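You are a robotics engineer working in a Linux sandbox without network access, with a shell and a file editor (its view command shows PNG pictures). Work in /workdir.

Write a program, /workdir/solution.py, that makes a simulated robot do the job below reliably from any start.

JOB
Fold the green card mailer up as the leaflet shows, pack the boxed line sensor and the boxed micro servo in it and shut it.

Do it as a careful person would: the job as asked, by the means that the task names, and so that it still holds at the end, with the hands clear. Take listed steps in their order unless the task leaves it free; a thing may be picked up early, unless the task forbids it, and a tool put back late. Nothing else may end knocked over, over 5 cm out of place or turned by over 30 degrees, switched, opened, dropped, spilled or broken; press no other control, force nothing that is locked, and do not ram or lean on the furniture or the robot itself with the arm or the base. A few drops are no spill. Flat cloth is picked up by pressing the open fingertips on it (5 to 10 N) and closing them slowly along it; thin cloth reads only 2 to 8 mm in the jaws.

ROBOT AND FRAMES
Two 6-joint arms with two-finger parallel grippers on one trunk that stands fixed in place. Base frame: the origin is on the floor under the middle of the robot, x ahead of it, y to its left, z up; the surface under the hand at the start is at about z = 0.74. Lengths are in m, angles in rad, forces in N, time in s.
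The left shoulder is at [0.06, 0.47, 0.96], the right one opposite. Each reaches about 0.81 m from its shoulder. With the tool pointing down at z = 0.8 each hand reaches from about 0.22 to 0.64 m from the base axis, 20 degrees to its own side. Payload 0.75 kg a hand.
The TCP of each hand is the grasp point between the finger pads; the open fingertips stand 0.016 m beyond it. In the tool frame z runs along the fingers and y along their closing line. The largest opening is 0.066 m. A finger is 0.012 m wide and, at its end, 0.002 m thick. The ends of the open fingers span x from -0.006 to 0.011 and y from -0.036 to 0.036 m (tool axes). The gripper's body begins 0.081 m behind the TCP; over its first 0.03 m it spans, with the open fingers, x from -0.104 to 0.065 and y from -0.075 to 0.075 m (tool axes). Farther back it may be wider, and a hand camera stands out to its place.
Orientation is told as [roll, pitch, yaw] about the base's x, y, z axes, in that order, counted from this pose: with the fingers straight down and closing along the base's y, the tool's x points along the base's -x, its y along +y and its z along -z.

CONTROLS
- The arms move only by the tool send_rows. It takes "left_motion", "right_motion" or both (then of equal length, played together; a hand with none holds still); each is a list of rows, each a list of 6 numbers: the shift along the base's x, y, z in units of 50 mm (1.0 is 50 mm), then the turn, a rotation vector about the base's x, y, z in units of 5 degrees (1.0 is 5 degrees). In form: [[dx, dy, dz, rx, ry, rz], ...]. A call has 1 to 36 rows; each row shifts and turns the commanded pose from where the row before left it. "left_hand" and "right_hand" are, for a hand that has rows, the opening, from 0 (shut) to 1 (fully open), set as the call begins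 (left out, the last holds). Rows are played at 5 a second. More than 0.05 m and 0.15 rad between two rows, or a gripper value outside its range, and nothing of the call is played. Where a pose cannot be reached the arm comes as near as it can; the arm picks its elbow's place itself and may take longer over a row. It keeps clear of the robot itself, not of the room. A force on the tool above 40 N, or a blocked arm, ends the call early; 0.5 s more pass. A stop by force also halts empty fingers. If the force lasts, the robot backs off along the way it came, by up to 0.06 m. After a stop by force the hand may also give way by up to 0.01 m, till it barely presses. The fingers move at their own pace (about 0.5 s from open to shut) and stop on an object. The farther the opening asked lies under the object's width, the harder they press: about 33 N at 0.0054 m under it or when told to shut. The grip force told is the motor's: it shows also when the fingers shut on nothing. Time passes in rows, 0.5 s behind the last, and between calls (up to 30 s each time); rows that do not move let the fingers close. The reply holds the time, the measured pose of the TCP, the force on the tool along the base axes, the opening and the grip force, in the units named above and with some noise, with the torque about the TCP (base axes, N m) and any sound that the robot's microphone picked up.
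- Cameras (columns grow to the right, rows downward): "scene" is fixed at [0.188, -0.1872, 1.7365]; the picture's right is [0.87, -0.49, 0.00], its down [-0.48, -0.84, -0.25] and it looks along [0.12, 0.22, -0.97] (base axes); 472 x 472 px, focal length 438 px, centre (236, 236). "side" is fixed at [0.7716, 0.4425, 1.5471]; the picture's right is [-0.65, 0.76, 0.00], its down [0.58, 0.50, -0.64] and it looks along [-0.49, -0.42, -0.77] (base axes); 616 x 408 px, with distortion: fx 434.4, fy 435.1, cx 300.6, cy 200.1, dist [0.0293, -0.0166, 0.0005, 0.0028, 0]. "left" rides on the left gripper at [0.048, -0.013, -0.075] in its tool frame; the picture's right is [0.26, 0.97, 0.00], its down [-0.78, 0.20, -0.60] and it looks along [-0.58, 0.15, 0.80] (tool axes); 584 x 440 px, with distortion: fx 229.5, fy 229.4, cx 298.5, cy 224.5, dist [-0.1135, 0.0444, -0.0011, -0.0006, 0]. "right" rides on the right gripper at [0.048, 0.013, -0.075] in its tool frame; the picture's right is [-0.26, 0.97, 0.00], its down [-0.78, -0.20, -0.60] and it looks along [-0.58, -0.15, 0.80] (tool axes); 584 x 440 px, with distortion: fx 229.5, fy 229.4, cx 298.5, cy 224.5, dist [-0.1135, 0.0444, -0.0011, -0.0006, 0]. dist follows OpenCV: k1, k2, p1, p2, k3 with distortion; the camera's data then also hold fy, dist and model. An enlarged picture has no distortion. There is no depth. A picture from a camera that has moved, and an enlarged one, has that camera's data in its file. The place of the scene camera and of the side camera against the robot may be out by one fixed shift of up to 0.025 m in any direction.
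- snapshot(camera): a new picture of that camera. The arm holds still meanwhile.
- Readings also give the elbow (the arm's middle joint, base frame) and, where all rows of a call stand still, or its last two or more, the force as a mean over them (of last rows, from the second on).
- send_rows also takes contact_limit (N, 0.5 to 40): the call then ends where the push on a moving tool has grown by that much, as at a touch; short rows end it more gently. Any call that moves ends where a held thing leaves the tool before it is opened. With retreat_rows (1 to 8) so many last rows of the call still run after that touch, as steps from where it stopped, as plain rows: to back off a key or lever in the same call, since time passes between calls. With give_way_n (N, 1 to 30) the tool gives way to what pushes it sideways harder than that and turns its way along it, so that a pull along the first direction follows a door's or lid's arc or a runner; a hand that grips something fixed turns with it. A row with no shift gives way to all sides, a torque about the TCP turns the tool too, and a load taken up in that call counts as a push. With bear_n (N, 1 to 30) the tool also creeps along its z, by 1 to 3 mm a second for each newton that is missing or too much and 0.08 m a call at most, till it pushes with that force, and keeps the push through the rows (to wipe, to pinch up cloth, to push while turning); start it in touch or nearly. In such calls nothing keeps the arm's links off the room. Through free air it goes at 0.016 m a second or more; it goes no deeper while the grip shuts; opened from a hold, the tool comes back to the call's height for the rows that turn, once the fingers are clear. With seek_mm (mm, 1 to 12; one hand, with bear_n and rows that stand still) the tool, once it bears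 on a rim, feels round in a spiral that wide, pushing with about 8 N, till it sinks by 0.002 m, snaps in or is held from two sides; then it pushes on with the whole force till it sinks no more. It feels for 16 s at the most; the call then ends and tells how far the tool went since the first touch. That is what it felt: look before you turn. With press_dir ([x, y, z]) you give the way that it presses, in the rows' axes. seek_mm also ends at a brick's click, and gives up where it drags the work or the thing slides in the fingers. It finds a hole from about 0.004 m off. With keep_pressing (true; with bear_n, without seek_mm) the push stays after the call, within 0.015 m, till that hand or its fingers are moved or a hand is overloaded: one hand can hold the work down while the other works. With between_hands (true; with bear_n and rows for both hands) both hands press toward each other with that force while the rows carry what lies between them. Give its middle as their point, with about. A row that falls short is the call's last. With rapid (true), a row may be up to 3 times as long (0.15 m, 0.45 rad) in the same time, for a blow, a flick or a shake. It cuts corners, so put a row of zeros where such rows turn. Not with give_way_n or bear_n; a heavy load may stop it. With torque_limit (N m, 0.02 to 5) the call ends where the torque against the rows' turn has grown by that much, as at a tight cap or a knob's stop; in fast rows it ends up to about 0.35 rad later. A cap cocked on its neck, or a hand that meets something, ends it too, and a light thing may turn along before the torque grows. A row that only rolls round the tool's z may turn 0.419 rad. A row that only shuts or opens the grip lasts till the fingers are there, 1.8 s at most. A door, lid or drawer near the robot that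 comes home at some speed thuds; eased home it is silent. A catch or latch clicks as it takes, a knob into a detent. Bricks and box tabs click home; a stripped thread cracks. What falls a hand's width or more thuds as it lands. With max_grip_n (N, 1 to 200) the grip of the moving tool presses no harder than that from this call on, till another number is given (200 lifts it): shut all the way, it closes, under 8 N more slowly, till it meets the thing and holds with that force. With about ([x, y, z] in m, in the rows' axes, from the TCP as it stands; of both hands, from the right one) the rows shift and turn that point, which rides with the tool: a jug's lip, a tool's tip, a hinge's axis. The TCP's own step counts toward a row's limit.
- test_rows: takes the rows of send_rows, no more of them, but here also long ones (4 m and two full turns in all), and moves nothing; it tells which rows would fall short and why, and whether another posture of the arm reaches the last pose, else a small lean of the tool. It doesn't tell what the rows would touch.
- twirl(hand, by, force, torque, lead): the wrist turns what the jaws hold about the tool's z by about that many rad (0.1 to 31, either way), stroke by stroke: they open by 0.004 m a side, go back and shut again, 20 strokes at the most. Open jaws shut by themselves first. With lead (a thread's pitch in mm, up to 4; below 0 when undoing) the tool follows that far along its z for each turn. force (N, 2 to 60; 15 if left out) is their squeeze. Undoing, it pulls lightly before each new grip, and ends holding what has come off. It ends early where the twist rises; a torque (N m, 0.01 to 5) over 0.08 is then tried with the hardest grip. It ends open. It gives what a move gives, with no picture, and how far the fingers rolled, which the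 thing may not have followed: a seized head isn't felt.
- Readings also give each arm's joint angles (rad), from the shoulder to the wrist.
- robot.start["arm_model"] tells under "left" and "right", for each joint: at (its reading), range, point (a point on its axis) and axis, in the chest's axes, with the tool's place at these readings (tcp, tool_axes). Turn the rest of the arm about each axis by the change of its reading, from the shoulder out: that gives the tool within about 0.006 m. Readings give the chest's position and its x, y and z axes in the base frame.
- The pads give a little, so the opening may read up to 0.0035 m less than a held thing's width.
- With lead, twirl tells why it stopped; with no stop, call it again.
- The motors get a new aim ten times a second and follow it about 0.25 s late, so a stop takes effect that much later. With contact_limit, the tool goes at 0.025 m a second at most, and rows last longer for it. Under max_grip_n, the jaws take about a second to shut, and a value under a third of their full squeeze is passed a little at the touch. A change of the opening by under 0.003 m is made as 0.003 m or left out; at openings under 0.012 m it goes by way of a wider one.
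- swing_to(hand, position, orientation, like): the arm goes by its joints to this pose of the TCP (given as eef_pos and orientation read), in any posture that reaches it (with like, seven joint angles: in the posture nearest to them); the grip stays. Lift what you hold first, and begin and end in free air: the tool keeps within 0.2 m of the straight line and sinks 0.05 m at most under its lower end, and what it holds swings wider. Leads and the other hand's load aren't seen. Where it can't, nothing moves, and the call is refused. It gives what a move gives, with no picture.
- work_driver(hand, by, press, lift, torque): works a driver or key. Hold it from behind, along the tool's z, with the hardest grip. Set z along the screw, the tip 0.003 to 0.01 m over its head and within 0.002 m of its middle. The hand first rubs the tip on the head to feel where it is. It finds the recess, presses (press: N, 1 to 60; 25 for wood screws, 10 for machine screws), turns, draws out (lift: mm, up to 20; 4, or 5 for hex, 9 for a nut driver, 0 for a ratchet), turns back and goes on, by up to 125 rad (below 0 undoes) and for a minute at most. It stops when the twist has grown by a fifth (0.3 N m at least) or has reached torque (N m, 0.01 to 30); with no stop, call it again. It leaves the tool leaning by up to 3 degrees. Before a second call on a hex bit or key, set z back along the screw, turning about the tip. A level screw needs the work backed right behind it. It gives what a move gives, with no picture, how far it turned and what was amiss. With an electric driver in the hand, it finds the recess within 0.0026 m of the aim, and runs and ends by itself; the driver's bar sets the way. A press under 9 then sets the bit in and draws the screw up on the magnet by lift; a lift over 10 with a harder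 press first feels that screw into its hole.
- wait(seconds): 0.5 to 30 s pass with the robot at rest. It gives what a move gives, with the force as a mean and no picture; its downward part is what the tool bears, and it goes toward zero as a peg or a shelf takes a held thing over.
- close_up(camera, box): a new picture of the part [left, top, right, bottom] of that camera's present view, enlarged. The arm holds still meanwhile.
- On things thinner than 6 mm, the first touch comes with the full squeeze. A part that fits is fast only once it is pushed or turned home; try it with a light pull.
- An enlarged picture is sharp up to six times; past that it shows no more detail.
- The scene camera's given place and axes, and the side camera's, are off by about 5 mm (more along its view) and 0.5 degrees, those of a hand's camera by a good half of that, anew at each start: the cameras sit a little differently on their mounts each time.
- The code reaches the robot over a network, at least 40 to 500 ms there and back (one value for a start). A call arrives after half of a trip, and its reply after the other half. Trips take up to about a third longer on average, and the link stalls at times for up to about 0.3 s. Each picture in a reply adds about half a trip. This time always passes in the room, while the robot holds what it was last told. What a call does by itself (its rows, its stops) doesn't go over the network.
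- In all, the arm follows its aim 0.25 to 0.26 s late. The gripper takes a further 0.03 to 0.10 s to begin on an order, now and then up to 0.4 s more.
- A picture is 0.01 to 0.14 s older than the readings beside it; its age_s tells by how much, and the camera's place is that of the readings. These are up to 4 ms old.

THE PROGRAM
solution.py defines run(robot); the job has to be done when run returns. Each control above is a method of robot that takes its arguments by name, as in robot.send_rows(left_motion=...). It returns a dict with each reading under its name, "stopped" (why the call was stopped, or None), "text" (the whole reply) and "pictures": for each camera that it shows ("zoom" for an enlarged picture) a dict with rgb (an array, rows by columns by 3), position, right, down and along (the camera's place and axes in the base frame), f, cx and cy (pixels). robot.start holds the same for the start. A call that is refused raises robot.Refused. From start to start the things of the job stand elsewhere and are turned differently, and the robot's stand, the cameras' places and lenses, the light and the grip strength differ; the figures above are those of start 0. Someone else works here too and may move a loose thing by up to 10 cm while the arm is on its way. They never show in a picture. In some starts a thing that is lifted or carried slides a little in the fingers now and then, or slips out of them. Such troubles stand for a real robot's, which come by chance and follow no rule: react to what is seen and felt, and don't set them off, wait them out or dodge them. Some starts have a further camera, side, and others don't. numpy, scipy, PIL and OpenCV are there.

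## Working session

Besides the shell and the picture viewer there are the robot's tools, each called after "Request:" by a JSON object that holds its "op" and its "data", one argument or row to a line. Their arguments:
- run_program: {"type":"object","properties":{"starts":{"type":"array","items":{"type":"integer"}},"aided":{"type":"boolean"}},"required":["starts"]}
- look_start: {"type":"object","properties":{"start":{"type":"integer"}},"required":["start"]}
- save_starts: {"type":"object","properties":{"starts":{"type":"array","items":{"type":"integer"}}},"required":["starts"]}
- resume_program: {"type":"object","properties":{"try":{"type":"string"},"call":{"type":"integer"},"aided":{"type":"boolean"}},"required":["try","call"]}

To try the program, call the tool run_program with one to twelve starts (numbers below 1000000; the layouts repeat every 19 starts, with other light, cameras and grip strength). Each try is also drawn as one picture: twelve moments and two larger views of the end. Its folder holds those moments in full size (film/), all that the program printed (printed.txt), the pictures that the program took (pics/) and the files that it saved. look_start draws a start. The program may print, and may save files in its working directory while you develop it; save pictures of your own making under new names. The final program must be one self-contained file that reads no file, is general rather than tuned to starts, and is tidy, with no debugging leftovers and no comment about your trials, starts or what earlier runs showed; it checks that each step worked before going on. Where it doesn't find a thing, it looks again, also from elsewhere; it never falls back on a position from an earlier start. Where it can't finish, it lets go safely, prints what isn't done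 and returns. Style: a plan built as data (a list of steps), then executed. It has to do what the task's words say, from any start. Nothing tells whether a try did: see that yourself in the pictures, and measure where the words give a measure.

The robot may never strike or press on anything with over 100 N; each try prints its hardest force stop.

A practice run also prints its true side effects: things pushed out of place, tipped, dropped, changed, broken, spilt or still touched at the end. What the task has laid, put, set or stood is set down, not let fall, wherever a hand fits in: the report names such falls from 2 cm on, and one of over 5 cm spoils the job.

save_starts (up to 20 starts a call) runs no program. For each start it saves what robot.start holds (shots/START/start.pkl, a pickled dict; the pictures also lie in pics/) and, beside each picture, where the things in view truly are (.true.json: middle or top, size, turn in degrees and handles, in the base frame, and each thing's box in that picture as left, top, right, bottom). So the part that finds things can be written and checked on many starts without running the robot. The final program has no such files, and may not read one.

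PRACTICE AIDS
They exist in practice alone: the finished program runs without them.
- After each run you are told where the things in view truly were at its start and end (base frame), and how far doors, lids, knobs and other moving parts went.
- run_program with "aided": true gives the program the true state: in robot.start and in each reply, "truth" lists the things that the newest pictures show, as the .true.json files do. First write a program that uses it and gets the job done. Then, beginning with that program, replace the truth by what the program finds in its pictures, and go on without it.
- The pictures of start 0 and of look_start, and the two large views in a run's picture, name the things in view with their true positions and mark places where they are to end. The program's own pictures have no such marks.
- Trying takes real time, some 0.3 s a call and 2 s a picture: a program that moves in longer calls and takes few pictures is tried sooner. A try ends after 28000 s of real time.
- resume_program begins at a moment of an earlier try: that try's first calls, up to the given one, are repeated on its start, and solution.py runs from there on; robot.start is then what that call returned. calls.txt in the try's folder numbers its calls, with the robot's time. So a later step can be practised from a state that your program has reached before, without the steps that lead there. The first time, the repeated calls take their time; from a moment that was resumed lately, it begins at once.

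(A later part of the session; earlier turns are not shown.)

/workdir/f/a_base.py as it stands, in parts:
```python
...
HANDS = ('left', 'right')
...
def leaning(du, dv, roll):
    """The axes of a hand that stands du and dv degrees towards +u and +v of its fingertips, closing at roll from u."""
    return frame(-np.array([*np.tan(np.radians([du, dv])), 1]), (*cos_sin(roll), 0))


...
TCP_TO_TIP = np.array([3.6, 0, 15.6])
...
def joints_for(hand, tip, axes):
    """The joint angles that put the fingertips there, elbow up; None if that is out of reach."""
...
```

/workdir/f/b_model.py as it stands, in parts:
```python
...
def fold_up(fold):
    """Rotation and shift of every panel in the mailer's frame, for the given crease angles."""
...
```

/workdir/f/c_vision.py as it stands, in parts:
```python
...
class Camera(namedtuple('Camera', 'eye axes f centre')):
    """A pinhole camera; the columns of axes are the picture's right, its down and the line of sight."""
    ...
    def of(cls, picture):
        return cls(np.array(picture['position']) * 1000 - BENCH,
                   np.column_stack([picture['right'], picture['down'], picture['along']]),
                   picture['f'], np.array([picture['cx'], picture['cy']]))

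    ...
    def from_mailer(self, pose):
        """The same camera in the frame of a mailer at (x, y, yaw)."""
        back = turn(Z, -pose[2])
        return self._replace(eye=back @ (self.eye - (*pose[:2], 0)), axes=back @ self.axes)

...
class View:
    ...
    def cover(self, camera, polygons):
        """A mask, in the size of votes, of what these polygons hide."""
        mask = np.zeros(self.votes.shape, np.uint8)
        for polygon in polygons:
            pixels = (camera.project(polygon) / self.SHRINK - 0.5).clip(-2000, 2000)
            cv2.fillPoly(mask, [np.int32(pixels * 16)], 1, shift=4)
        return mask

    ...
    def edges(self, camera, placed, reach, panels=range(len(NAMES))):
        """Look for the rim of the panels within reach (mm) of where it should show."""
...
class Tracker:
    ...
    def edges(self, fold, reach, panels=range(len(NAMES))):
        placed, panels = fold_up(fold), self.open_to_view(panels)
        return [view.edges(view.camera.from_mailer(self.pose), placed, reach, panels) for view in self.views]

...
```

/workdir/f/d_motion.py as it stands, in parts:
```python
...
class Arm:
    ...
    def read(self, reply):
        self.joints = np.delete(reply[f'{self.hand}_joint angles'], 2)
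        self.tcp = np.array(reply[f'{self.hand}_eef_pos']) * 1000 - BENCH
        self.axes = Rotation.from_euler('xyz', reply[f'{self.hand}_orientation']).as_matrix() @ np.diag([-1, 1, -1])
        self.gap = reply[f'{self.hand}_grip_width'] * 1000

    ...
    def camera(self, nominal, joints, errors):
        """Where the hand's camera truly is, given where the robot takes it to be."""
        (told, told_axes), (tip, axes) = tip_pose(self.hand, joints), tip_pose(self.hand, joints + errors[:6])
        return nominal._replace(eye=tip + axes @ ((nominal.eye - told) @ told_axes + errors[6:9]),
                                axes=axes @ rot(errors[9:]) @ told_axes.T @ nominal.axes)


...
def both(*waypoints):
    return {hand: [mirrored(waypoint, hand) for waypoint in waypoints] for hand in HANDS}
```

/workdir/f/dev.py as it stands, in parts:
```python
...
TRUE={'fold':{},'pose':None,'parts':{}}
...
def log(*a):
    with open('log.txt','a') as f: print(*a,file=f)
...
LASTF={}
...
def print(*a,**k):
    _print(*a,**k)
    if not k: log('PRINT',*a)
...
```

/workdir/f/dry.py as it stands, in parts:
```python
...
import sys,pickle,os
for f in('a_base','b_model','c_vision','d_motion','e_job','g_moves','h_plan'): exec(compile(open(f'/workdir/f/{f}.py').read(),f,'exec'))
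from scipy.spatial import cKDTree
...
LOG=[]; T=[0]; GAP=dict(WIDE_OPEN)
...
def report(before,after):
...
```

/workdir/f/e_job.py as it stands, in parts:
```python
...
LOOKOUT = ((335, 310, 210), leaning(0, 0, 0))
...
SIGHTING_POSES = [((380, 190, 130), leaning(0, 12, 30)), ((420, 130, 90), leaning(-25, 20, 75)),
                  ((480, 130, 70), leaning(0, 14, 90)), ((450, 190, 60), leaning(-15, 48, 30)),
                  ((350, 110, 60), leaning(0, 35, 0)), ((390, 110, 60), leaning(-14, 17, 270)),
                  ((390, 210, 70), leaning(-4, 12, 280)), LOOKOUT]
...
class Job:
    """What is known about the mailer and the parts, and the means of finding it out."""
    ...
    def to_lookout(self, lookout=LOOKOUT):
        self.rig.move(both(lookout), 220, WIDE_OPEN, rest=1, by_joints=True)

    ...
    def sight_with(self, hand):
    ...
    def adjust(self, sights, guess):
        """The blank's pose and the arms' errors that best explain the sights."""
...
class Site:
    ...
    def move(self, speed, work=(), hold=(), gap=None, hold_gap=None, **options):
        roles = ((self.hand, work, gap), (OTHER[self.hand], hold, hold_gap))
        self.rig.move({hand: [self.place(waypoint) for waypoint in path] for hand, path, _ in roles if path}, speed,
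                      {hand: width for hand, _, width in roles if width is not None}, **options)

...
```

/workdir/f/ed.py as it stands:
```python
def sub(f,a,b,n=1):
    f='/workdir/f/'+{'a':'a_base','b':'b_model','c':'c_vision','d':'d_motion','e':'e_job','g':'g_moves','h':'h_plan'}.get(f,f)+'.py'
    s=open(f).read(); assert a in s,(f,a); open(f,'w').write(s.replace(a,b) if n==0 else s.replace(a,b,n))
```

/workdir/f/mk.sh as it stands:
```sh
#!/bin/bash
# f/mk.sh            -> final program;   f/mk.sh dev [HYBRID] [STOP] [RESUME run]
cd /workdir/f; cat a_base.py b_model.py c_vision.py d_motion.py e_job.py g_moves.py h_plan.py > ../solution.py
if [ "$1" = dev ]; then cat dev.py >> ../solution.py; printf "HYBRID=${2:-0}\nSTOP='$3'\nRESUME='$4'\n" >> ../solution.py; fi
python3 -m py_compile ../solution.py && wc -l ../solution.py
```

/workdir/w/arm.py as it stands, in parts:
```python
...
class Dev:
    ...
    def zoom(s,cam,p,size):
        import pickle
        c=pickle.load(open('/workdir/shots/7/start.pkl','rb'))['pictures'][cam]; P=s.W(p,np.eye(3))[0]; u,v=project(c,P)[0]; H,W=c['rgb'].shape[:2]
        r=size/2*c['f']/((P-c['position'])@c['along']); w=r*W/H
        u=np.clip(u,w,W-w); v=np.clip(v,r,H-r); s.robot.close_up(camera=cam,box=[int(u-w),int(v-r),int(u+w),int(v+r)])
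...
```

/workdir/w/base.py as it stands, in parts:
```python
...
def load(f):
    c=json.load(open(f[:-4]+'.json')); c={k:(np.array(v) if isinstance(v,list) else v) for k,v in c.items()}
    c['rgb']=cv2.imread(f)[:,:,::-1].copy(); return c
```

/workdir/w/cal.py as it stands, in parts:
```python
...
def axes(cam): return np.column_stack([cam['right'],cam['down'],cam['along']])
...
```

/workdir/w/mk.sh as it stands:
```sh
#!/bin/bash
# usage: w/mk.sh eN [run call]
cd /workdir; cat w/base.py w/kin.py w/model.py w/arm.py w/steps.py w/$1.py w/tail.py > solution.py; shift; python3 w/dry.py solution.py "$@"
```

View /tmp/m.png

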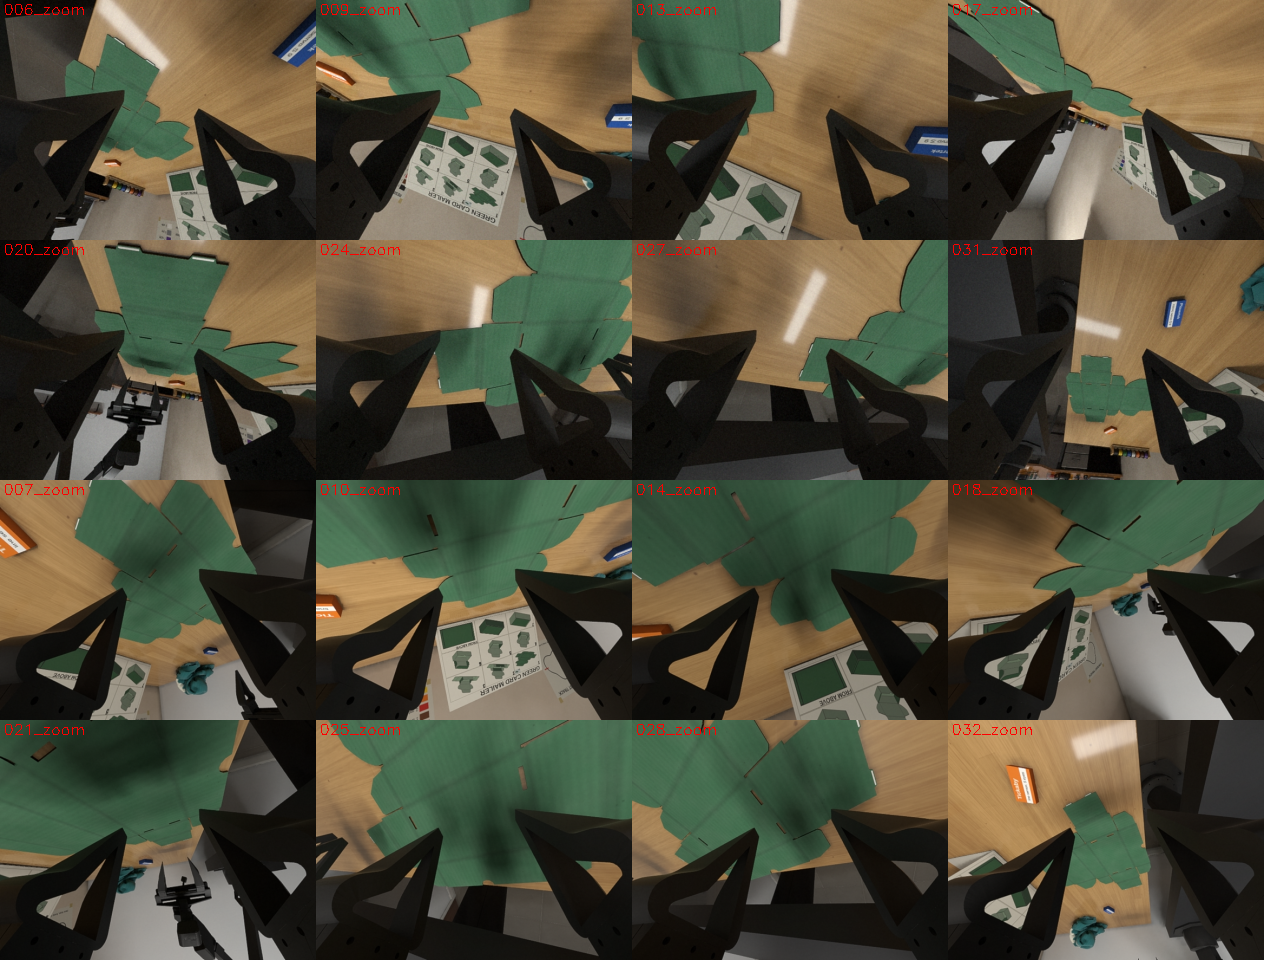

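```bash
cd /workdir; cat > f/t_cal.py <<'E'
"""Offline calibration from a run's pictures: python3 f/t_cal.py run"""
import sys,pickle,glob,json
for f in('a_base','b_model','c_vision','d_motion','e_job'): exec(compile(open(f'/workdir/f/{f}.py').read(),f,'exec'))
run=sys.argv[1]; st=int(run.split('start')[1])
class R: start=pickle.load(open(f'/workdir/shots/{st%19}/start.pkl','rb'))
def pic(f):
    d=json.load(open(f[:-3]+'json')); d['rgb']=cv2.imread(f)[...,::-1]; return d
files=sorted(glob.glob(f'/workdir/runs/{run}/pics/*zoom.png'))[2:2+2*int(sys.argv[2])]
job=Job(R); job.pose=np.array(sys.argv[3:6],float); guess=job.pose; sights=[]
_sb=sight_blank
def sight_blank(view,pose,spread):
    r=_sb(view,pose,spread)
    e=view.edges(r[0] if r else view.camera.from_mailer(pose),fold_up({}),1.5); print('   ',np.round(pose-job.pose,1),'ok' if r else 'FAIL',[(e.verdict==k).sum() for k in(1,0,-1)],np.round(np.sqrt(np.diag(r[2]))*[1,1,1,1e3,1e3,1e3],1) if r else '')
    return r
for i,f in enumerate(files):
    h=HANDS[i%2]; p=pic(f); c=Camera.of(p); place,ma=job.rig.mounts[h]; A=c.axes@ma.T
    job.rig.arms[h].joints=joints_for(h,c.eye-A@(place-TCP_TO_TIP),A); job.rig.shoot=lambda h:p
    print(f[-12:],h,end=''); s=job.sight_with(h)
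    if s: sights.append(s)
    if i%2: job.adjust(sights,guess)
print(job.pose,*[np.round(a.errors*([1e3]*6+[1]*3+[1e3]*3)) for a in job.rig.arms.values()])
E
python3 f/t_cal.py 044_start11 8 372 -67 11
```

```text
006_zoom.png left    [ 2. -2.  1.] ok [np.int64(277), np.int64(93), np.int64(16)] [0.1 0.1 0.1 0.5 0.6 0.5]
007_zoom.png right    [ 2. 16. -2.] ok [np.int64(230), np.int64(98), np.int64(28)] [0.1 0.1 0.1 0.7 0.6 0.4]
009_zoom.png left    [ 12. -22.   1.] ok [np.int64(187), np.int64(33), np.int64(3)] [0.1 0.2 0.3 0.9 1.1 0.5]
010_zoom.png right    [52. 74. -8.] FAIL [np.int64(3), np.int64(27), np.int64(211)] 
013_zoom.png left    [ 0. -4.  0.] ok [np.int64(98), np.int64(46), np.int64(0)] [0.2 0.2 0.4 1.2 2.3 0.8]
014_zoom.png right    [-2. 10.  0.] ok [np.int64(146), np.int64(29), np.int64(1)] [0.1 0.1 0.2 1.  1.3 0.6]
017_zoom.png left    [ 0. -6.  0.] ok [np.int64(273), np.int64(40), np.int64(37)] [0.2 0.2 0.1 0.4 0.4 0.7]
018_zoom.png right    [10. 74.  5.] FAIL [np.int64(10), np.int64(39), np.int64(274)] 
020_zoom.png left    [ 0. -2.  0.] ok [np.int64(288), np.int64(63), np.int64(33)] [0.1 0.1 0.1 0.4 0.4 0.4]
021_zoom.png right    [ 16.  72. -14.] FAIL [np.int64(22), np.int64(60), np.int64(219)] 
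024_zoom.png left    [-2. -4.  0.] ok [np.int64(168), np.int64(57), np.int64(22)] [0.1 0.1 0.2 0.5 1.  0.5]
025_zoom.png right    [-16.  44.   4.] FAIL [np.int64(24), np.int64(105), np.int64(138)] 
027_zoom.png left    [ 0. -4.  0.] ok [np.int64(160), np.int64(70), np.int64(17)] [0.1 0.2 0.2 0.6 1.1 0.8]
028_zoom.png right    [0. 2. 0.] ok [np.int64(198), np.int64(51), np.int64(13)] [0.1 0.1 0.1 0.7 1.  0.4]
031_zoom.png left    [ 4. -4.  1.] ok [np.int64(306), np.int64(52), np.int64(8)] [0.1 0.3 0.3 0.7 0.6 0.5]
032_zoom.png right    [2. 2. 0.] ok [np.int64(261), np.int64(82), np.int64(19)] [0.1 0.1 0.3 0.9 0.8 0.5]
[374.99049564 -70.5645286   10.4286997 ] [ 12.   0.  -4. -13. -28. -12.   3.  -1.  -1.  -2.  -4.   0.] [  3.  10. -17. -53.  29. -37.   1.   0.   1.  -1.  -1.  -0.]
```

```bash
cd /workdir/f; python3 - <<'E'
from ed import sub
sub('c',"""        camera = self.camera.from_mailer(pose)
        cell = self.SHRINK * np.linalg.norm(camera.eye) / camera.f
        return float(np.vdot(self.votes, self.cover(camera, polygons))) * cell ** 2
""","""        cell = self.SHRINK * self.camera.range() / self.camera.f
        return float(np.vdot(self.votes, self.cover(self.camera.from_mailer(pose), polygons))) * cell ** 2
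""")
sub('c',"""    def across(self, points):""","""    def range(self):
        \"\"\"Roughly how far away the bench is in the middle of the picture.\"\"\"
        return self.eye[2] / max(-self.axes[2, 2], 0.7)

    def across(self, points):""")
sub('c',"pivot = camera.eye - camera.axes[:, 2] * camera.eye[2] / min(camera.axes[2, 2], -0.7)","pivot = camera.eye + camera.range() * camera.axes[:, 2]")
sub('e',"""            for waypoint in SIGHTING_POSES:
                self.rig.move(both(waypoint), 220, rest=1, by_joints=True)
""","""            for waypoint in SIGHTING_POSES:
                paths = both(waypoint)
                shift = np.clip(guess[1] + 0.8 * guess[2], -70, 100) * V
                self.rig.move({hand: [path[0]._replace(tip=path[0].tip + shift)] for hand, path in paths.items()}, 220,
                              rest=1, by_joints=True)
""")
sub('e',"""((390, 210, 70), leaning(-4, 12, 280)), LOOKOUT]""","""((390, 210, 70), leaning(-4, 12, 280)), ((350, 170, 150), leaning(-10, 25, 200)),
                  ((400, 150, 120), leaning(-10, 50, 90)), ((335, 240, 210), leaning(0, 0, 0))]""")
sub('h',"""lambda job: part in job.packed or abs(job.parts[part][1]) > 315,""","""lambda job: part in job.packed or abs(job.parts.get(part, 0 * Z)[1]) > 315,""")
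E
cd ..; python3 f/t_cal.py 044_start11 8 372 -67 11 | sed 's/np.int64//g'; python3 - <<'E'
import sys
src=open('/workdir/f/dry.py').read().split("job=Job(R)")[0]
exec(src)
job=Job(R); job.pose=np.array([345,0,0.])
for sh in(-70,0,100):
    job.to_lookout()
    for wp in SIGHTING_POSES:
        job.rig.move({h:[p[0]._replace(tip=p[0].tip+sh*V)] for h,p in both(wp).items()},220,by_joints=True); LOG[-1]=(str(wp[0]),*LOG[-1][1:])
    job.to_lookout(); print(sh,T); report({},{})
E
```

```text
006_zoom.png left    [0. 2. 0.] ok [(277), (93), (16)] [0.1 0.1 0.1 0.5 0.6 0.5]
007_zoom.png right    [ 4. 10. -3.] ok [(229), (100), (27)] [0.1 0.1 0.1 0.7 0.6 0.4]
009_zoom.png left    [2. 4. 0.] ok [(187), (33), (3)] [0.1 0.2 0.3 0.9 1.1 0.5]
010_zoom.png right    [0. 2. 0.] ok [(171), (24), (23)] [0.2 0.2 0.2 1.4 0.8 1.1]
013_zoom.png left    [ 0. -2.  0.] ok [(98), (46), (0)] [0.2 0.2 0.4 1.2 2.3 0.8]
014_zoom.png right    [ 0. -2.  0.] ok [(146), (29), (1)] [0.1 0.1 0.2 1.  1.3 0.6]
017_zoom.png left    [-2. -4.  0.] ok [(273), (40), (37)] [0.2 0.2 0.1 0.4 0.4 0.7]
018_zoom.png right    [0. 0. 0.] ok [(218), (26), (32)] [0.2 0.2 0.2 0.7 0.5 0.8]
020_zoom.png left    [0. 0. 0.] ok [(288), (63), (33)] [0.1 0.1 0.1 0.4 0.4 0.4]
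021_zoom.png right    [0. 0. 0.] ok [(139), (51), (15)] [0.3 0.4 0.3 1.3 1.4 2.1]
024_zoom.png left    [0. 0. 0.] ok [(168), (57), (22)] [0.1 0.1 0.2 0.5 1.  0.5]
025_zoom.png right    [0. 2. 0.] ok [(146), (77), (6)] [0.1 0.2 0.1 1.  1.1 0.6]
027_zoom.png left    [ 0. -2.  0.] ok [(160), (70), (17)] [0.1 0.2 0.2 0.6 1.1 0.8]
028_zoom.png right    [0. 0. 0.] ok [(198), (51), (13)] [0.1 0.1 0.1 0.7 1.  0.4]
031_zoom.png left    [4. 0. 0.] ok [(307), (52), (7)] [0.1 0.3 0.3 0.7 0.6 0.5]
032_zoom.png right    [2. 0. 0.] ok [(261), (82), (19)] [0.1 0.1 0.3 0.9 0.8 0.5]
[373.89532972 -71.81658462  10.31791932] [ 15.   1.  -5. -12. -28. -11.   3.  -1.  -1.  -2.  -4.   0.] [  2.   6.  -6. -51.  21. -38.   1.  -0.   0.  -1.  -0.  -0.]
-70 [38.00000000000001]
0 [73.00000000000001]
100 [108.60000000000002]
    (420, 130, 90) q4=0.21
```

```bash
cd /workdir/f; python3 - <<'E'
from ed import sub
sub('dev',"log(o); LASTF.clear(); LASTF.update(TRUE['fold'])","log(o); LASTF.update(TRUE['fold'])")
sub('dev',"BEFORE={}\n","""BEFORE={}
_tl=Job.to_lookout
def _to_lookout(s,*a): TRUE['fold'].clear(); _tl(s,*a)
Job.to_lookout=_to_lookout
""")
E
cd ..; f/mk.sh dev 1 ''
```

```text
1629 ../solution.py
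```

Request:
{"op": "run_program", "data": {
  "starts": [7,0,11,5,15,2],
  "aided": true
}}

```text
start 7: the program ran to its end; ended at 619 s after 283 calls; force stops 0; side effects: none; picture: runs/045_start7/film.png
truly, at the start (base frame, m): green card mailer middle [0.355, 0.01, 0.741], turned -90.0 degrees; boxed line sensor middle [0.456, -0.285, 0.748], turned -122.0 degrees; green card mailer inside top [0.359, 0.01, 0.743], turned -90.0 degrees; boxed micro servo middle [0.414, 0.328, 0.748], turned -103.0 degrees; green card mailer left outer wall middle [0.355, 0.133, 0.741], turned to -0.0 degrees (shut 90.0, open 0.0); green card mailer left wall top middle [0.355, 0.166, 0.741], turned to 0.0 degrees (shut 90.0, open 0.0); green card mailer left front ear middle [0.273, 0.124, 0.741], turned to -0.0 degrees (shut 90.0, open 0.0); green card mailer left inner wall middle [0.355, 0.199, 0.741], turned to 0.0 degrees (shut 90.0, open 0.0); green card mailer left back ear middle [0.437, 0.124, 0.741], turned to 0.0 degrees (shut 90.0, open 0.0); green card mailer right wall top middle [0.355, -0.145, 0.741], turned to 0.0 degrees (shut 90.0, open 0.0); green card mailer right outer wall middle [0.355, -0.113, 0.741], turned to -0.0 degrees (shut 90.0, open 0.0); green card mailer right inner wall middle [0.355, -0.178, 0.741], turned to 0.0 degrees (shut 90.0, open 0.0); green card mailer right front ear middle [0.273, -0.103, 0.741], turned to -0.0 degrees (shut 90.0, open 0.0); green card mailer front wall middle [0.272, 0.01, 0.741], turned to 0.0 degrees (shut 90.0, open 0.0); green card mailer right back ear middle [0.438, -0.103, 0.741], turned to 0.0 degrees (shut 90.0, open 0.0); green card mailer back wall middle [0.439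, 0.01, 0.741], turned to -0.0 degrees (shut 90.0, open 0.0)
truly, at the end (base frame, m): green card mailer middle [0.341, 0.097, 0.795], turned -77.0 degrees; boxed line sensor middle [0.4, -0.378, 0.748], turned -123.0 degrees; green card mailer inside top [0.343, 0.097, 0.791], turned -77.0 degrees; boxed micro servo middle [0.414, 0.328, 0.748], turned -103.0 degrees; green card mailer left front ear middle [0.344, 0.192, 0.835], turned to 84.3 degrees (shut 90.0, open 0.0); green card mailer left wall top middle [0.36, 0.234, 0.804], turned to 40.8 degrees (shut 90.0, open 0.0); green card mailer left inner wall middle [0.382, 0.213, 0.807], turned to 58.3 degrees (shut 90.0, open 0.0); green card mailer left outer wall middle [0.338, 0.211, 0.799], turned to 52.5 degrees (shut 90.0, open 0.0); green card mailer left back ear middle [0.357, 0.194, 0.765], turned to 87.5 degrees (shut 90.0, open 0.0); green card mailer front wall middle [0.358, 0.101, 0.858], turned to 80.4 degrees (shut 90.0, open 0.0); green card mailer left lid wing middle [0.436, 0.225, 0.744], turned to 6.4 degrees (shut 90.0, open 0.0); green card mailer back wall middle [0.379, 0.106, 0.741], turned to 79.7 degrees (shut 90.0, open 0.0); green card mailer lid middle [0.459, 0.124, 0.742], turned to 0.2 degrees (shut 90.0, open 0.0); green card mailer right front ear middle [0.385, 0.016, 0.835], turned to 92.0 degrees (shut 90.0, open 0.0); green card mailer right inner wall middle [0.445, -0.035, 0.808], turned to 1.0 degrees (shut 90.0, open 0.0); green card mailer right wall top middle [0.414, -0.027, 0.802], turned to 17.7 degrees (shut 90.0, open 0.0)
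truly, parts that move: green card mailer left outer wall turns from 90 (shut) to 0 (open) degrees: -0 at the start, -0 to 92.3 on the way, 52.5 at the end; green card mailer left wall top turns from 90 (shut) to 0 (open) degrees: 0 at the start, -0.2 to 74.3 on the way, 40.8 at the end; green card mailer left front ear turns from 90 (shut) to 0 (open) degrees: -0 at the start, -29.6 to 148.2 on the way, 84.3 at the end; green card mailer left inner wall turns from 90 (shut) to 0 (open) degrees: 0 at the start, -0.1 to 111 on the way, 58.3 at the end; green card mailer left back ear turns from 90 (shut) to 0 (open) degrees: 0 at the start, -58.9 to 150.2 on the way, 87.5 at the end; green card mailer right wall top turns from 90 (shut) to 0 (open) degrees: 0 at the start, -0.6 to 42.4 on the way, 17.7 at the end; green card mailer right outer wall turns from 90 (shut) to 0 (open) degrees: -0 at the start, -0.8 to 92.4 on the way, 43.9 at the end; green card mailer right inner wall turns from 90 (shut) to 0 (open) degrees: 0 at the start, 0 to 12.2 on the way, 1 at the end
Stopping: the mailer cannot be made out in the pictures.
Not done: roll the left side wall over; roll the right side wall over; click the left wall's tabs home; click the right wall's tabs home; pack the boxed micro servo; pack the boxed line sensor; turn the left wing in; turn the right wing in; crease the tuck flap; shut the lid
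t 618.7 {'square the mailer up': 2, 'turn the right back ear in': 2}

start 0: the program ran to its end; ended at 509 s after 237 calls; force stops 0; side effects: none; picture: runs/045_start0/film.png
truly, at the start (base frame, m): green card mailer middle [0.332, -0.052, 0.741], turned -90.0 degrees; boxed line sensor middle [0.369, -0.335, 0.748], turned -106.0 degrees; green card mailer inside top [0.336, -0.052, 0.743], turned -90.0 degrees; boxed micro servo middle [0.408, 0.312, 0.748], turned -118.0 degrees; green card mailer right inner wall middle [0.333, -0.24, 0.741], turned to 0.0 degrees (shut 90.0, open 0.0); green card mailer right lid wing middle [0.498, -0.155, 0.741], turned to 0.0 degrees (shut 90.0, open 0.0); green card mailer right back ear middle [0.415, -0.165, 0.741], turned to 0.0 degrees (shut 90.0, open 0.0); green card mailer right wall top middle [0.333, -0.208, 0.741], turned to 0.0 degrees (shut 90.0, open 0.0); green card mailer right outer wall middle [0.332, -0.175, 0.741], turned to -0.0 degrees (shut 90.0, open 0.0); green card mailer left front ear middle [0.25, 0.062, 0.741], turned to -0.0 degrees (shut 90.0, open 0.0); green card mailer left outer wall middle [0.332, 0.071, 0.741], turned to -0.0 degrees (shut 90.0, open 0.0); green card mailer left wall top middle [0.332, 0.104, 0.741], turned to 0.0 degrees (shut 90.0, open 0.0); green card mailer left inner wall middle [0.332, 0.136, 0.741], turned to 0.0 degrees (shut 90.0, open 0.0); green card mailer front wall middle [0.249, -0.052, 0.741], turned to 0.0 degrees (shut 90.0, open 0.0); green card mailer left back ear middle [0.414, 0.062, 0.741], turned to 0.0 degrees (shut 90.0, open 0.0); green card mailer lid middle [0.498, -0.051, 0.741], turned to -0.0 degrees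 (shut 90.0, open 0.0)
truly, at the end (base frame, m): green card mailer middle [0.391, 0.021, 0.741], turned -94.0 degrees; boxed line sensor middle [0.369, -0.335, 0.748], turned -106.0 degrees; green card mailer inside top [0.395, 0.021, 0.743], turned -94.0 degrees; boxed micro servo middle [0.395, 0.385, 0.748], turned -118.0 degrees; green card mailer front wall middle [0.334, 0.024, 0.771], turned to 84.2 degrees (shut 90.0, open 0.0); green card mailer left inner wall middle [0.4, 0.167, 0.818], turned to 1.3 degrees (shut 90.0, open 0.0); green card mailer right front ear middle [0.352, -0.067, 0.772], turned to 89.8 degrees (shut 90.0, open 0.0); green card mailer back wall middle [0.449, 0.017, 0.771], turned to 80.9 degrees (shut 90.0, open 0.0); green card mailer right back ear middle [0.42, -0.07, 0.773], turned to 92.9 degrees (shut 90.0, open 0.0); green card mailer right outer wall middle [0.384, -0.092, 0.763], turned to 47.5 degrees (shut 90.0, open 0.0); green card mailer left wall top middle [0.399, 0.156, 0.788], turned to 21.9 degrees (shut 90.0, open 0.0); green card mailer lid middle [0.462, 0.016, 0.852], turned to 0.3 degrees (shut 90.0, open 0.0); green card mailer right wall top middle [0.382, -0.113, 0.788], turned to 22.1 degrees (shut 90.0, open 0.0); green card mailer right inner wall middle [0.382, -0.123, 0.819], turned to 3.4 degrees (shut 90.0, open 0.0); green card mailer left lid wing middle [0.466, 0.12, 0.853], turned to 7.8 degrees (shut 90.0, open 0.0); green card mailer left front ear middle [0.363, 0.113, 0.772], turned to 90.0 degrees (shut 90.0, open 0.0)
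truly, parts that move: green card mailer right inner wall turns from 90 (shut) to 0 (open) degrees: 0 at the start, 0 to 13.5 on the way, 3.4 at the end; green card mailer right lid wing turns from 90 (shut) to 0 (open) degrees: 0 at the start, 0 to 0.3 on the way, 0.2 at the end; green card mailer right back ear turns from 90 (shut) to 0 (open) degrees: 0 at the start, -64.3 to 155.7 on the way, 92.9 at the end; green card mailer right wall top turns from 90 (shut) to 0 (open) degrees: 0 at the start, -0.6 to 48.9 on the way, 22.1 at the end; green card mailer right outer wall turns from 90 (shut) to 0 (open) degrees: -0 at the start, -0.3 to 91.6 on the way, 47.5 at the end; green card mailer left front ear turns from 90 (shut) to 0 (open) degrees: -0 at the start, -37.5 to 151.6 on the way, 90 at the end; green card mailer left outer wall turns from 90 (shut) to 0 (open) degrees: -0 at the start, -0 to 91.6 on the way, 46.5 at the end; green card mailer left wall top turns from 90 (shut) to 0 (open) degrees: 0 at the start, -0.2 to 49.1 on the way, 21.9 at the end
Setback while trying to roll the left side wall over: a pose was out of reach
Stopping: a pose was out of reach.
Not done: roll the left side wall over; roll the right side wall over; click the left wall's tabs home; click the right wall's tabs home; pack the boxed micro servo; pack the boxed line sensor; turn the left wing in; turn the right wing in; crease the tuck flap; shut the lid
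The hands could not be drawn back fully.
t 508.7 {'square the mailer up': 2}

start 11: the program ran to its end; ended at 196 s after 97 calls; force stops 0; side effects: none; picture: runs/045_start11/film.png
truly, at the start (base frame, m): green card mailer middle [0.372, -0.067, 0.741], turned -79.0 degrees; boxed line sensor middle [0.516, -0.342, 0.748], turned -113.0 degrees; green card mailer inside top [0.376, -0.066, 0.743], turned -79.0 degrees; boxed micro servo middle [0.484, 0.325, 0.748], turned -67.0 degrees; green card mailer left inner wall middle [0.337, 0.118, 0.741], turned to 0.0 degrees (shut 90.0, open 0.0); green card mailer left wall top middle [0.343, 0.086, 0.741], turned to 0.0 degrees (shut 90.0, open 0.0); green card mailer left outer wall middle [0.349, 0.054, 0.741], turned to -0.0 degrees (shut 90.0, open 0.0); green card mailer left front ear middle [0.27, 0.03, 0.741], turned to -0.0 degrees (shut 90.0, open 0.0); green card mailer left back ear middle [0.432, 0.06, 0.741], turned to 0.0 degrees (shut 90.0, open 0.0); green card mailer left lid wing middle [0.516, 0.066, 0.741], turned to 0.0 degrees (shut 90.0, open 0.0); green card mailer front wall middle [0.291, -0.082, 0.741], turned to 0.0 degrees (shut 90.0, open 0.0); green card mailer back wall middle [0.455, -0.051, 0.741], turned to -0.0 degrees (shut 90.0, open 0.0); green card mailer right front ear middle [0.313, -0.194, 0.741], turned to -0.0 degrees (shut 90.0, open 0.0); green card mailer right outer wall middle [0.395, -0.188, 0.741], turned to -0.0 degrees (shut 90.0, open 0.0); green card mailer lid middle [0.535, -0.036, 0.741], turned to -0.0 degrees (shut 90.0, open 0.0); green card mailer right wall top middle [0.402, -0.22, 0.741], turned to 0.0 degrees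 (shut 90.0, open 0.0)
truly, at the end (base frame, m): green card mailer middle [0.361, 0.003, 0.741], turned -93.0 degrees; boxed line sensor middle [0.516, -0.342, 0.748], turned -113.0 degrees; green card mailer inside top [0.365, 0.002, 0.743], turned -93.0 degrees; boxed micro servo middle [0.484, 0.325, 0.748], turned -67.0 degrees; green card mailer left lid wing middle [0.482, 0.1, 0.835], turned to 6.1 degrees (shut 90.0, open 0.0); green card mailer right inner wall middle [0.351, -0.185, 0.742], turned to 0.1 degrees (shut 90.0, open 0.0); green card mailer right wall top middle [0.352, -0.153, 0.742], turned to -0.1 degrees (shut 90.0, open 0.0); green card mailer left back ear middle [0.436, 0.112, 0.765], turned to 0.1 degrees (shut 90.0, open 0.0); green card mailer right outer wall middle [0.354, -0.12, 0.742], turned to 0.0 degrees (shut 90.0, open 0.0); green card mailer right back ear middle [0.425, -0.115, 0.765], turned to 0.1 degrees (shut 90.0, open 0.0); green card mailer right front ear middle [0.275, -0.107, 0.753], turned to 0.2 degrees (shut 90.0, open 0.0); green card mailer lid middle [0.478, -0.003, 0.833], turned to 0.5 degrees (shut 90.0, open 0.0); green card mailer right lid wing middle [0.473, -0.107, 0.834], turned to 0.3 degrees (shut 90.0, open 0.0); green card mailer tuck flap middle [0.522, -0.006, 0.898], turned to 0.2 degrees (shut 90.0, open 0.0); green card mailer left wall top middle [0.369, 0.158, 0.742], turned to -0.1 degrees (shut 90.0, open 0.0); green card mailer left inner wall middle [0.37, 0.19, 0.742], turned to 0.0 degrees (shut 90.0, open 0.0)
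truly, parts that move: green card mailer left inner wall turns from 90 (shut) to 0 (open) degrees: 0 at the start, 0 to 0.1 on the way, 0 at the end; green card mailer left wall top turns from 90 (shut) to 0 (open) degrees: 0 at the start, -0.1 to 0 on the way, -0.1 at the end; green card mailer left outer wall turns from 90 (shut) to 0 (open) degrees: -0 at the start, -0 to 2.6 on the way, 0 at the end; green card mailer left front ear turns from 90 (shut) to 0 (open) degrees: -0 at the start, -0 to 0.1 on the way, 0.1 at the end; green card mailer left back ear turns from 90 (shut) to 0 (open) degrees: 0 at the start, 0 to 0.1 on the way, 0.1 at the end; green card mailer left lid wing turns from 90 (shut) to 0 (open) degrees: 0 at the start, -19.6 to 89.6 on the way, 6.1 at the end; green card mailer front wall turns from 90 (shut) to 0 (open) degrees: 0 at the start, 0 to 52.2 on the way, 24.2 at the end; green card mailer back wall turns from 90 (shut) to 0 (open) degrees: -0 at the start, -0.1 to 106.5 on the way, 55.1 at the end
Setback while trying to stand the back wall up: a pose was out of reach
Stopping: a pose was out of reach.
Not done: stand the back wall up; stand the front wall up; turn the left back ear in; turn the left front ear in; turn the right back ear in; turn the right front ear in; straighten the front wall; straighten the back wall; raise the left side wall; raise the right side wall; roll the left side wall over; roll the right side wall over; click the left wall's tabs home; click the right wall's tabs home; pack the boxed micro servo; pack the boxed line sensor; turn the left wing in; turn the right wing in; crease the tuck flap; shut the lid
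The hands could not be drawn back fully.
t 195.7 {}

start 5: the program ran to its end; ended at 554 s after 276 calls; force stops 0; side effects: none; picture: runs/045_start5/film.png
truly, at the start (base frame, m): green card mailer middle [0.344, 0.042, 0.741], turned -119.0 degrees; boxed line sensor middle [0.4, -0.221, 0.748], turned -89.0 degrees; green card mailer inside top [0.348, 0.04, 0.743], turned -119.0 degrees; boxed micro servo middle [0.437, 0.369, 0.748], turned -115.0 degrees; green card mailer right back ear middle [0.36, -0.097, 0.741], turned to 0.0 degrees (shut 90.0, open 0.0); green card mailer right outer wall middle [0.284, -0.065, 0.741], turned to -0.0 degrees (shut 90.0, open 0.0); green card mailer right wall top middle [0.268, -0.094, 0.741], turned to 0.0 degrees (shut 90.0, open 0.0); green card mailer right inner wall middle [0.252, -0.122, 0.741], turned to 0.0 degrees (shut 90.0, open 0.0); green card mailer right lid wing middle [0.438, -0.13, 0.741], turned to 0.0 degrees (shut 90.0, open 0.0); green card mailer left inner wall middle [0.437, 0.206, 0.741], turned to 0.0 degrees (shut 90.0, open 0.0); green card mailer back wall middle [0.417, 0.001, 0.741], turned to -0.0 degrees (shut 90.0, open 0.0); green card mailer right front ear middle [0.217, -0.017, 0.741], turned to -0.0 degrees (shut 90.0, open 0.0); green card mailer left wall top middle [0.421, 0.178, 0.741], turned to 0.0 degrees (shut 90.0, open 0.0); green card mailer lid middle [0.488, -0.04, 0.741], turned to -0.0 degrees (shut 90.0, open 0.0); green card mailer left outer wall middle [0.405, 0.149, 0.741], turned to -0.0 degrees (shut 90.0, open 0.0); green card mailer left front ear middle [0.329, 0.181, 0.741], turned to -0.0 degrees (shut 90.0, open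 0.0)
truly, at the end (base frame, m): green card mailer middle [0.358, 0.101, 0.795], turned -65.0 degrees; boxed line sensor middle [0.37, -0.374, 0.748], turned -88.0 degrees; green card mailer inside top [0.36, 0.101, 0.791], turned -65.0 degrees; boxed micro servo middle [0.437, 0.369, 0.748], turned -115.0 degrees; green card mailer left front ear middle [0.344, 0.195, 0.833], turned to 87.6 degrees (shut 90.0, open 0.0); green card mailer left wall top middle [0.349, 0.238, 0.801], turned to 43.9 degrees (shut 90.0, open 0.0); green card mailer left inner wall middle [0.374, 0.221, 0.803], turned to 57.5 degrees (shut 90.0, open 0.0); green card mailer left outer wall middle [0.332, 0.211, 0.798], turned to 52.5 degrees (shut 90.0, open 0.0); green card mailer front wall middle [0.378, 0.11, 0.857], turned to 81.0 degrees (shut 90.0, open 0.0); green card mailer left back ear middle [0.35, 0.197, 0.765], turned to 87.7 degrees (shut 90.0, open 0.0); green card mailer left lid wing middle [0.421, 0.244, 0.744], turned to 7.2 degrees (shut 90.0, open 0.0); green card mailer back wall middle [0.39, 0.116, 0.741], turned to 83.6 degrees (shut 90.0, open 0.0); green card mailer lid middle [0.464, 0.15, 0.742], turned to 0.3 degrees (shut 90.0, open 0.0); green card mailer right front ear middle [0.421, 0.03, 0.833], turned to 88.4 degrees (shut 90.0, open 0.0); green card mailer tuck flap middle [0.535, 0.184, 0.742], turned to 0.0 degrees (shut 90.0, open 0.0); green card mailer right back ear middle [0.427, 0.034, 0.765], turned to 90.4 degrees (shut 90.0, open 0.0)
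truly, parts that move: green card mailer right back ear turns from 90 (shut) to 0 (open) degrees: 0 at the start, -61.8 to 152.5 on the way, 90.4 at the end; green card mailer right outer wall turns from 90 (shut) to 0 (open) degrees: -0 at the start, -0.4 to 91.8 on the way, 42.2 at the end; green card mailer right wall top turns from 90 (shut) to 0 (open) degrees: 0 at the start, -0.6 to 50 on the way, 21.5 at the end; green card mailer right inner wall turns from 90 (shut) to 0 (open) degrees: 0 at the start, 0 to 14.4 on the way, 2.9 at the end; green card mailer right lid wing turns from 90 (shut) to 0 (open) degrees: 0 at the start, 0 to 0.3 on the way, 0.2 at the end; green card mailer left inner wall turns from 90 (shut) to 0 (open) degrees: 0 at the start, 0 to 110.4 on the way, 57.5 at the end; green card mailer back wall turns from 90 (shut) to 0 (open) degrees: -0 at the start, -0.1 to 157.2 on the way, 83.6 at the end; green card mailer right front ear turns from 90 (shut) to 0 (open) degrees: -0 at the start, -27.8 to 149.8 on the way, 88.4 at the end
Stopping: the mailer cannot be made out in the pictures.
Not done: roll the left side wall over; roll the right side wall over; click the left wall's tabs home; click the right wall's tabs home; pack the boxed micro servo; pack the boxed line sensor; turn the left wing in; turn the right wing in; crease the tuck flap; shut the lid
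t 554.0 {'square the mailer up': 2, 'turn the right back ear in': 2}

start 15: the program ran to its end; ended at 195 s after 114 calls; force stops 0; side effects: none; picture: runs/045_start15/film.png
truly, at the start (base frame, m): green card mailer middle [0.357, -0.054, 0.741], turned -120.0 degrees; boxed line sensor middle [0.397, -0.279, 0.748], turned -62.0 degrees; green card mailer inside top [0.36, -0.056, 0.743], turned -120.0 degrees; boxed micro servo middle [0.465, 0.324, 0.748], turned -69.0 degrees; green card mailer left front ear middle [0.343, 0.085, 0.741], turned to -0.0 degrees (shut 90.0, open 0.0); green card mailer left outer wall middle [0.419, 0.052, 0.741], turned to -0.0 degrees (shut 90.0, open 0.0); green card mailer left wall top middle [0.436, 0.08, 0.741], turned to 0.0 degrees (shut 90.0, open 0.0); green card mailer left inner wall middle [0.452, 0.108, 0.741], turned to 0.0 degrees (shut 90.0, open 0.0); green card mailer front wall middle [0.285, -0.012, 0.741], turned to 0.0 degrees (shut 90.0, open 0.0); green card mailer left back ear middle [0.485, 0.002, 0.741], turned to 0.0 degrees (shut 90.0, open 0.0); green card mailer right outer wall middle [0.294, -0.16, 0.741], turned to -0.0 degrees (shut 90.0, open 0.0); green card mailer right wall top middle [0.277, -0.189, 0.741], turned to 0.0 degrees (shut 90.0, open 0.0); green card mailer right back ear middle [0.37, -0.194, 0.741], turned to 0.0 degrees (shut 90.0, open 0.0); green card mailer right inner wall middle [0.261, -0.216, 0.741], turned to 0.0 degrees (shut 90.0, open 0.0); green card mailer right front ear middle [0.228, -0.11, 0.741], turned to -0.0 degrees (shut 90.0, open 0.0); green card mailer back wall middle [0.429, -0.097, 0.741], turned to -0.0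 degrees (shut 90.0, open 0.0)
truly, at the end (base frame, m): green card mailer middle [0.361, -0.001, 0.741], turned -94.0 degrees; boxed line sensor middle [0.396, -0.382, 0.748], turned -61.0 degrees; green card mailer inside top [0.365, -0.001, 0.743], turned -94.0 degrees; boxed micro servo middle [0.465, 0.324, 0.748], turned -69.0 degrees; green card mailer left lid wing middle [0.489, 0.094, 0.831], turned to 3.3 degrees (shut 90.0, open 0.0); green card mailer right inner wall middle [0.347, -0.188, 0.741], turned to 0.1 degrees (shut 90.0, open 0.0); green card mailer right wall top middle [0.349, -0.156, 0.742], turned to -0.1 degrees (shut 90.0, open 0.0); green card mailer right outer wall middle [0.352, -0.124, 0.742], turned to 0.0 degrees (shut 90.0, open 0.0); green card mailer left back ear middle [0.44, 0.107, 0.764], turned to 0.1 degrees (shut 90.0, open 0.0); green card mailer right back ear middle [0.423, -0.119, 0.764], turned to 0.2 degrees (shut 90.0, open 0.0); green card mailer right front ear middle [0.273, -0.108, 0.753], turned to 0.1 degrees (shut 90.0, open 0.0); green card mailer right lid wing middle [0.474, -0.113, 0.831], turned to 0.3 degrees (shut 90.0, open 0.0); green card mailer lid middle [0.482, -0.01, 0.83], turned to 0.4 degrees (shut 90.0, open 0.0); green card mailer tuck flap middle [0.529, -0.013, 0.893], turned to 0.2 degrees (shut 90.0, open 0.0); green card mailer left wall top middle [0.372, 0.155, 0.742], turned to -0.1 degrees (shut 90.0, open 0.0); green card mailer left inner wall middle [0.375, 0.187, 0.742], turned to 0.1 degrees (shut 90.0, open 0.0)
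truly, parts that move: green card mailer left front ear turns from 90 (shut) to 0 (open) degrees: -0 at the start, -0 to -0 on the way, 0 at the end; green card mailer left outer wall turns from 90 (shut) to 0 (open) degrees: -0 at the start, -0 to 3.2 on the way, 0.2 at the end; green card mailer left wall top turns from 90 (shut) to 0 (open) degrees: 0 at the start, -0.1 to 0 on the way, -0.1 at the end; green card mailer left inner wall turns from 90 (shut) to 0 (open) degrees: 0 at the start, 0 to 0.1 on the way, 0.1 at the end; green card mailer front wall turns from 90 (shut) to 0 (open) degrees: 0 at the start, 0 to 51.9 on the way, 24.4 at the end; green card mailer left back ear turns from 90 (shut) to 0 (open) degrees: 0 at the start, 0 to 0.1 on the way, 0.1 at the end; green card mailer right outer wall turns from 90 (shut) to 0 (open) degrees: -0 at the start, -0.1 to 3.6 on the way, 0 at the end; green card mailer right wall top turns from 90 (shut) to 0 (open) degrees: 0 at the start, -0.1 to 0.7 on the way, -0.1 at the end
Setback while trying to stand the back wall up: a pose was out of reach
Stopping: a pose was out of reach.
Not done: stand the back wall up; stand the front wall up; turn the left back ear in; turn the left front ear in; turn the right back ear in; turn the right front ear in; straighten the front wall; straighten the back wall; raise the left side wall; raise the right side wall; roll the left side wall over; roll the right side wall over; click the left wall's tabs home; click the right wall's tabs home; pack the boxed micro servo; pack the boxed line sensor; turn the left wing in; turn the right wing in; crease the tuck flap; shut the lid
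The hands could not be drawn back fully.
t 194.9 {}

start 2: the program ran to its end; ended at 774 s after 401 calls; force stops 0; side effects: none; picture: runs/045_start2/film.png
truly, at the start (base frame, m): green card mailer middle [0.302, 0.018, 0.741], turned -121.0 degrees; boxed line sensor middle [0.352, -0.291, 0.748], turned -59.0 degrees; green card mailer inside top [0.306, 0.016, 0.743], turned -121.0 degrees; boxed micro servo middle [0.338, 0.313, 0.748], turned -102.0 degrees; green card mailer right back ear middle [0.315, -0.122, 0.741], turned to 0.0 degrees (shut 90.0, open 0.0); green card mailer right lid wing middle [0.392, -0.156, 0.741], turned to 0.0 degrees (shut 90.0, open 0.0); green card mailer right outer wall middle [0.24, -0.088, 0.741], turned to -0.0 degrees (shut 90.0, open 0.0); green card mailer back wall middle [0.374, -0.025, 0.741], turned to -0.0 degrees (shut 90.0, open 0.0); green card mailer right wall top middle [0.223, -0.116, 0.741], turned to 0.0 degrees (shut 90.0, open 0.0); green card mailer lid middle [0.445, -0.066, 0.741], turned to -0.0 degrees (shut 90.0, open 0.0); green card mailer right inner wall middle [0.206, -0.144, 0.741], turned to 0.0 degrees (shut 90.0, open 0.0); green card mailer left front ear middle [0.29, 0.158, 0.741], turned to -0.0 degrees (shut 90.0, open 0.0); green card mailer left outer wall middle [0.365, 0.124, 0.741], turned to -0.0 degrees (shut 90.0, open 0.0); green card mailer left wall top middle [0.382, 0.152, 0.741], turned to 0.0 degrees (shut 90.0, open 0.0); green card mailer left inner wall middle [0.398, 0.18, 0.741], turned to 0.0 degrees (shut 90.0, open 0.0); green card mailer right front ear middle [0.174, -0.038, 0.741], turned to -0.0 degrees (shut 90.0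, open 0.0)
truly, at the end (base frame, m): green card mailer middle [0.342, 0.078, 0.795], turned -68.0 degrees; boxed line sensor middle [0.368, -0.378, 0.748], turned -59.0 degrees; green card mailer inside top [0.344, 0.079, 0.791], turned -68.0 degrees; boxed micro servo middle [0.338, 0.313, 0.748], turned -102.0 degrees; green card mailer left front ear middle [0.332, 0.172, 0.836], turned to 87.2 degrees (shut 90.0, open 0.0); green card mailer left wall top middle [0.339, 0.217, 0.803], turned to 39.8 degrees (shut 90.0, open 0.0); green card mailer left inner wall middle [0.365, 0.199, 0.805], turned to 59.0 degrees (shut 90.0, open 0.0); green card mailer left outer wall middle [0.321, 0.19, 0.798], turned to 52.2 degrees (shut 90.0, open 0.0); green card mailer left back ear middle [0.341, 0.176, 0.765], turned to 87.5 degrees (shut 90.0, open 0.0); green card mailer front wall middle [0.36, 0.085, 0.858], turned to 78.6 degrees (shut 90.0, open 0.0); green card mailer left lid wing middle [0.414, 0.219, 0.744], turned to 5.4 degrees (shut 90.0, open 0.0); green card mailer lid middle [0.453, 0.123, 0.742], turned to 0.6 degrees (shut 90.0, open 0.0); green card mailer back wall middle [0.377, 0.092, 0.741], turned to 81.2 degrees (shut 90.0, open 0.0); green card mailer tuck flap middle [0.525, 0.153, 0.743], turned to -0.2 degrees (shut 90.0, open 0.0); green card mailer right front ear middle [0.4, 0.005, 0.836], turned to 89.8 degrees (shut 90.0, open 0.0); green card mailer right wall top middle [0.434, -0.033, 0.802], turned to 19.9 degrees (shut 90.0, open 0.0)
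truly, parts that move: green card mailer right back ear turns from 90 (shut) to 0 (open) degrees: 0 at the start, -60.5 to 151.2 on the way, 89.5 at the end; green card mailer right lid wing turns from 90 (shut) to 0 (open) degrees: 0 at the start, 0 to 0.3 on the way, 0.2 at the end; green card mailer right outer wall turns from 90 (shut) to 0 (open) degrees: -0 at the start, -3.6 to 92.1 on the way, 43.5 at the end; green card mailer back wall turns from 90 (shut) to 0 (open) degrees: -0 at the start, -0 to 156.8 on the way, 81.2 at the end; green card mailer right wall top turns from 90 (shut) to 0 (open) degrees: 0 at the start, -0.7 to 47.1 on the way, 19.9 at the end; green card mailer lid turns from 90 (shut) to 0 (open) degrees: -0 at the start, -1.2 to 5.5 on the way, 0.6 at the end; green card mailer right inner wall turns from 90 (shut) to 0 (open) degrees: 0 at the start, -0.1 to 13.8 on the way, 1.6 at the end; green card mailer left front ear turns from 90 (shut) to 0 (open) degrees: -0 at the start, -7.5 to 150.6 on the way, 87.2 at the end
Stopping: the mailer cannot be made out in the pictures.
Not done: roll the left side wall over; roll the right side wall over; click the left wall's tabs home; click the right wall's tabs home; pack the boxed micro servo; pack the boxed line sensor; turn the left wing in; turn the right wing in; crease the tuck flap; shut the lid
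t 774.4 {'square the mailer up': 10, 'stand the front wall up': 3}
```

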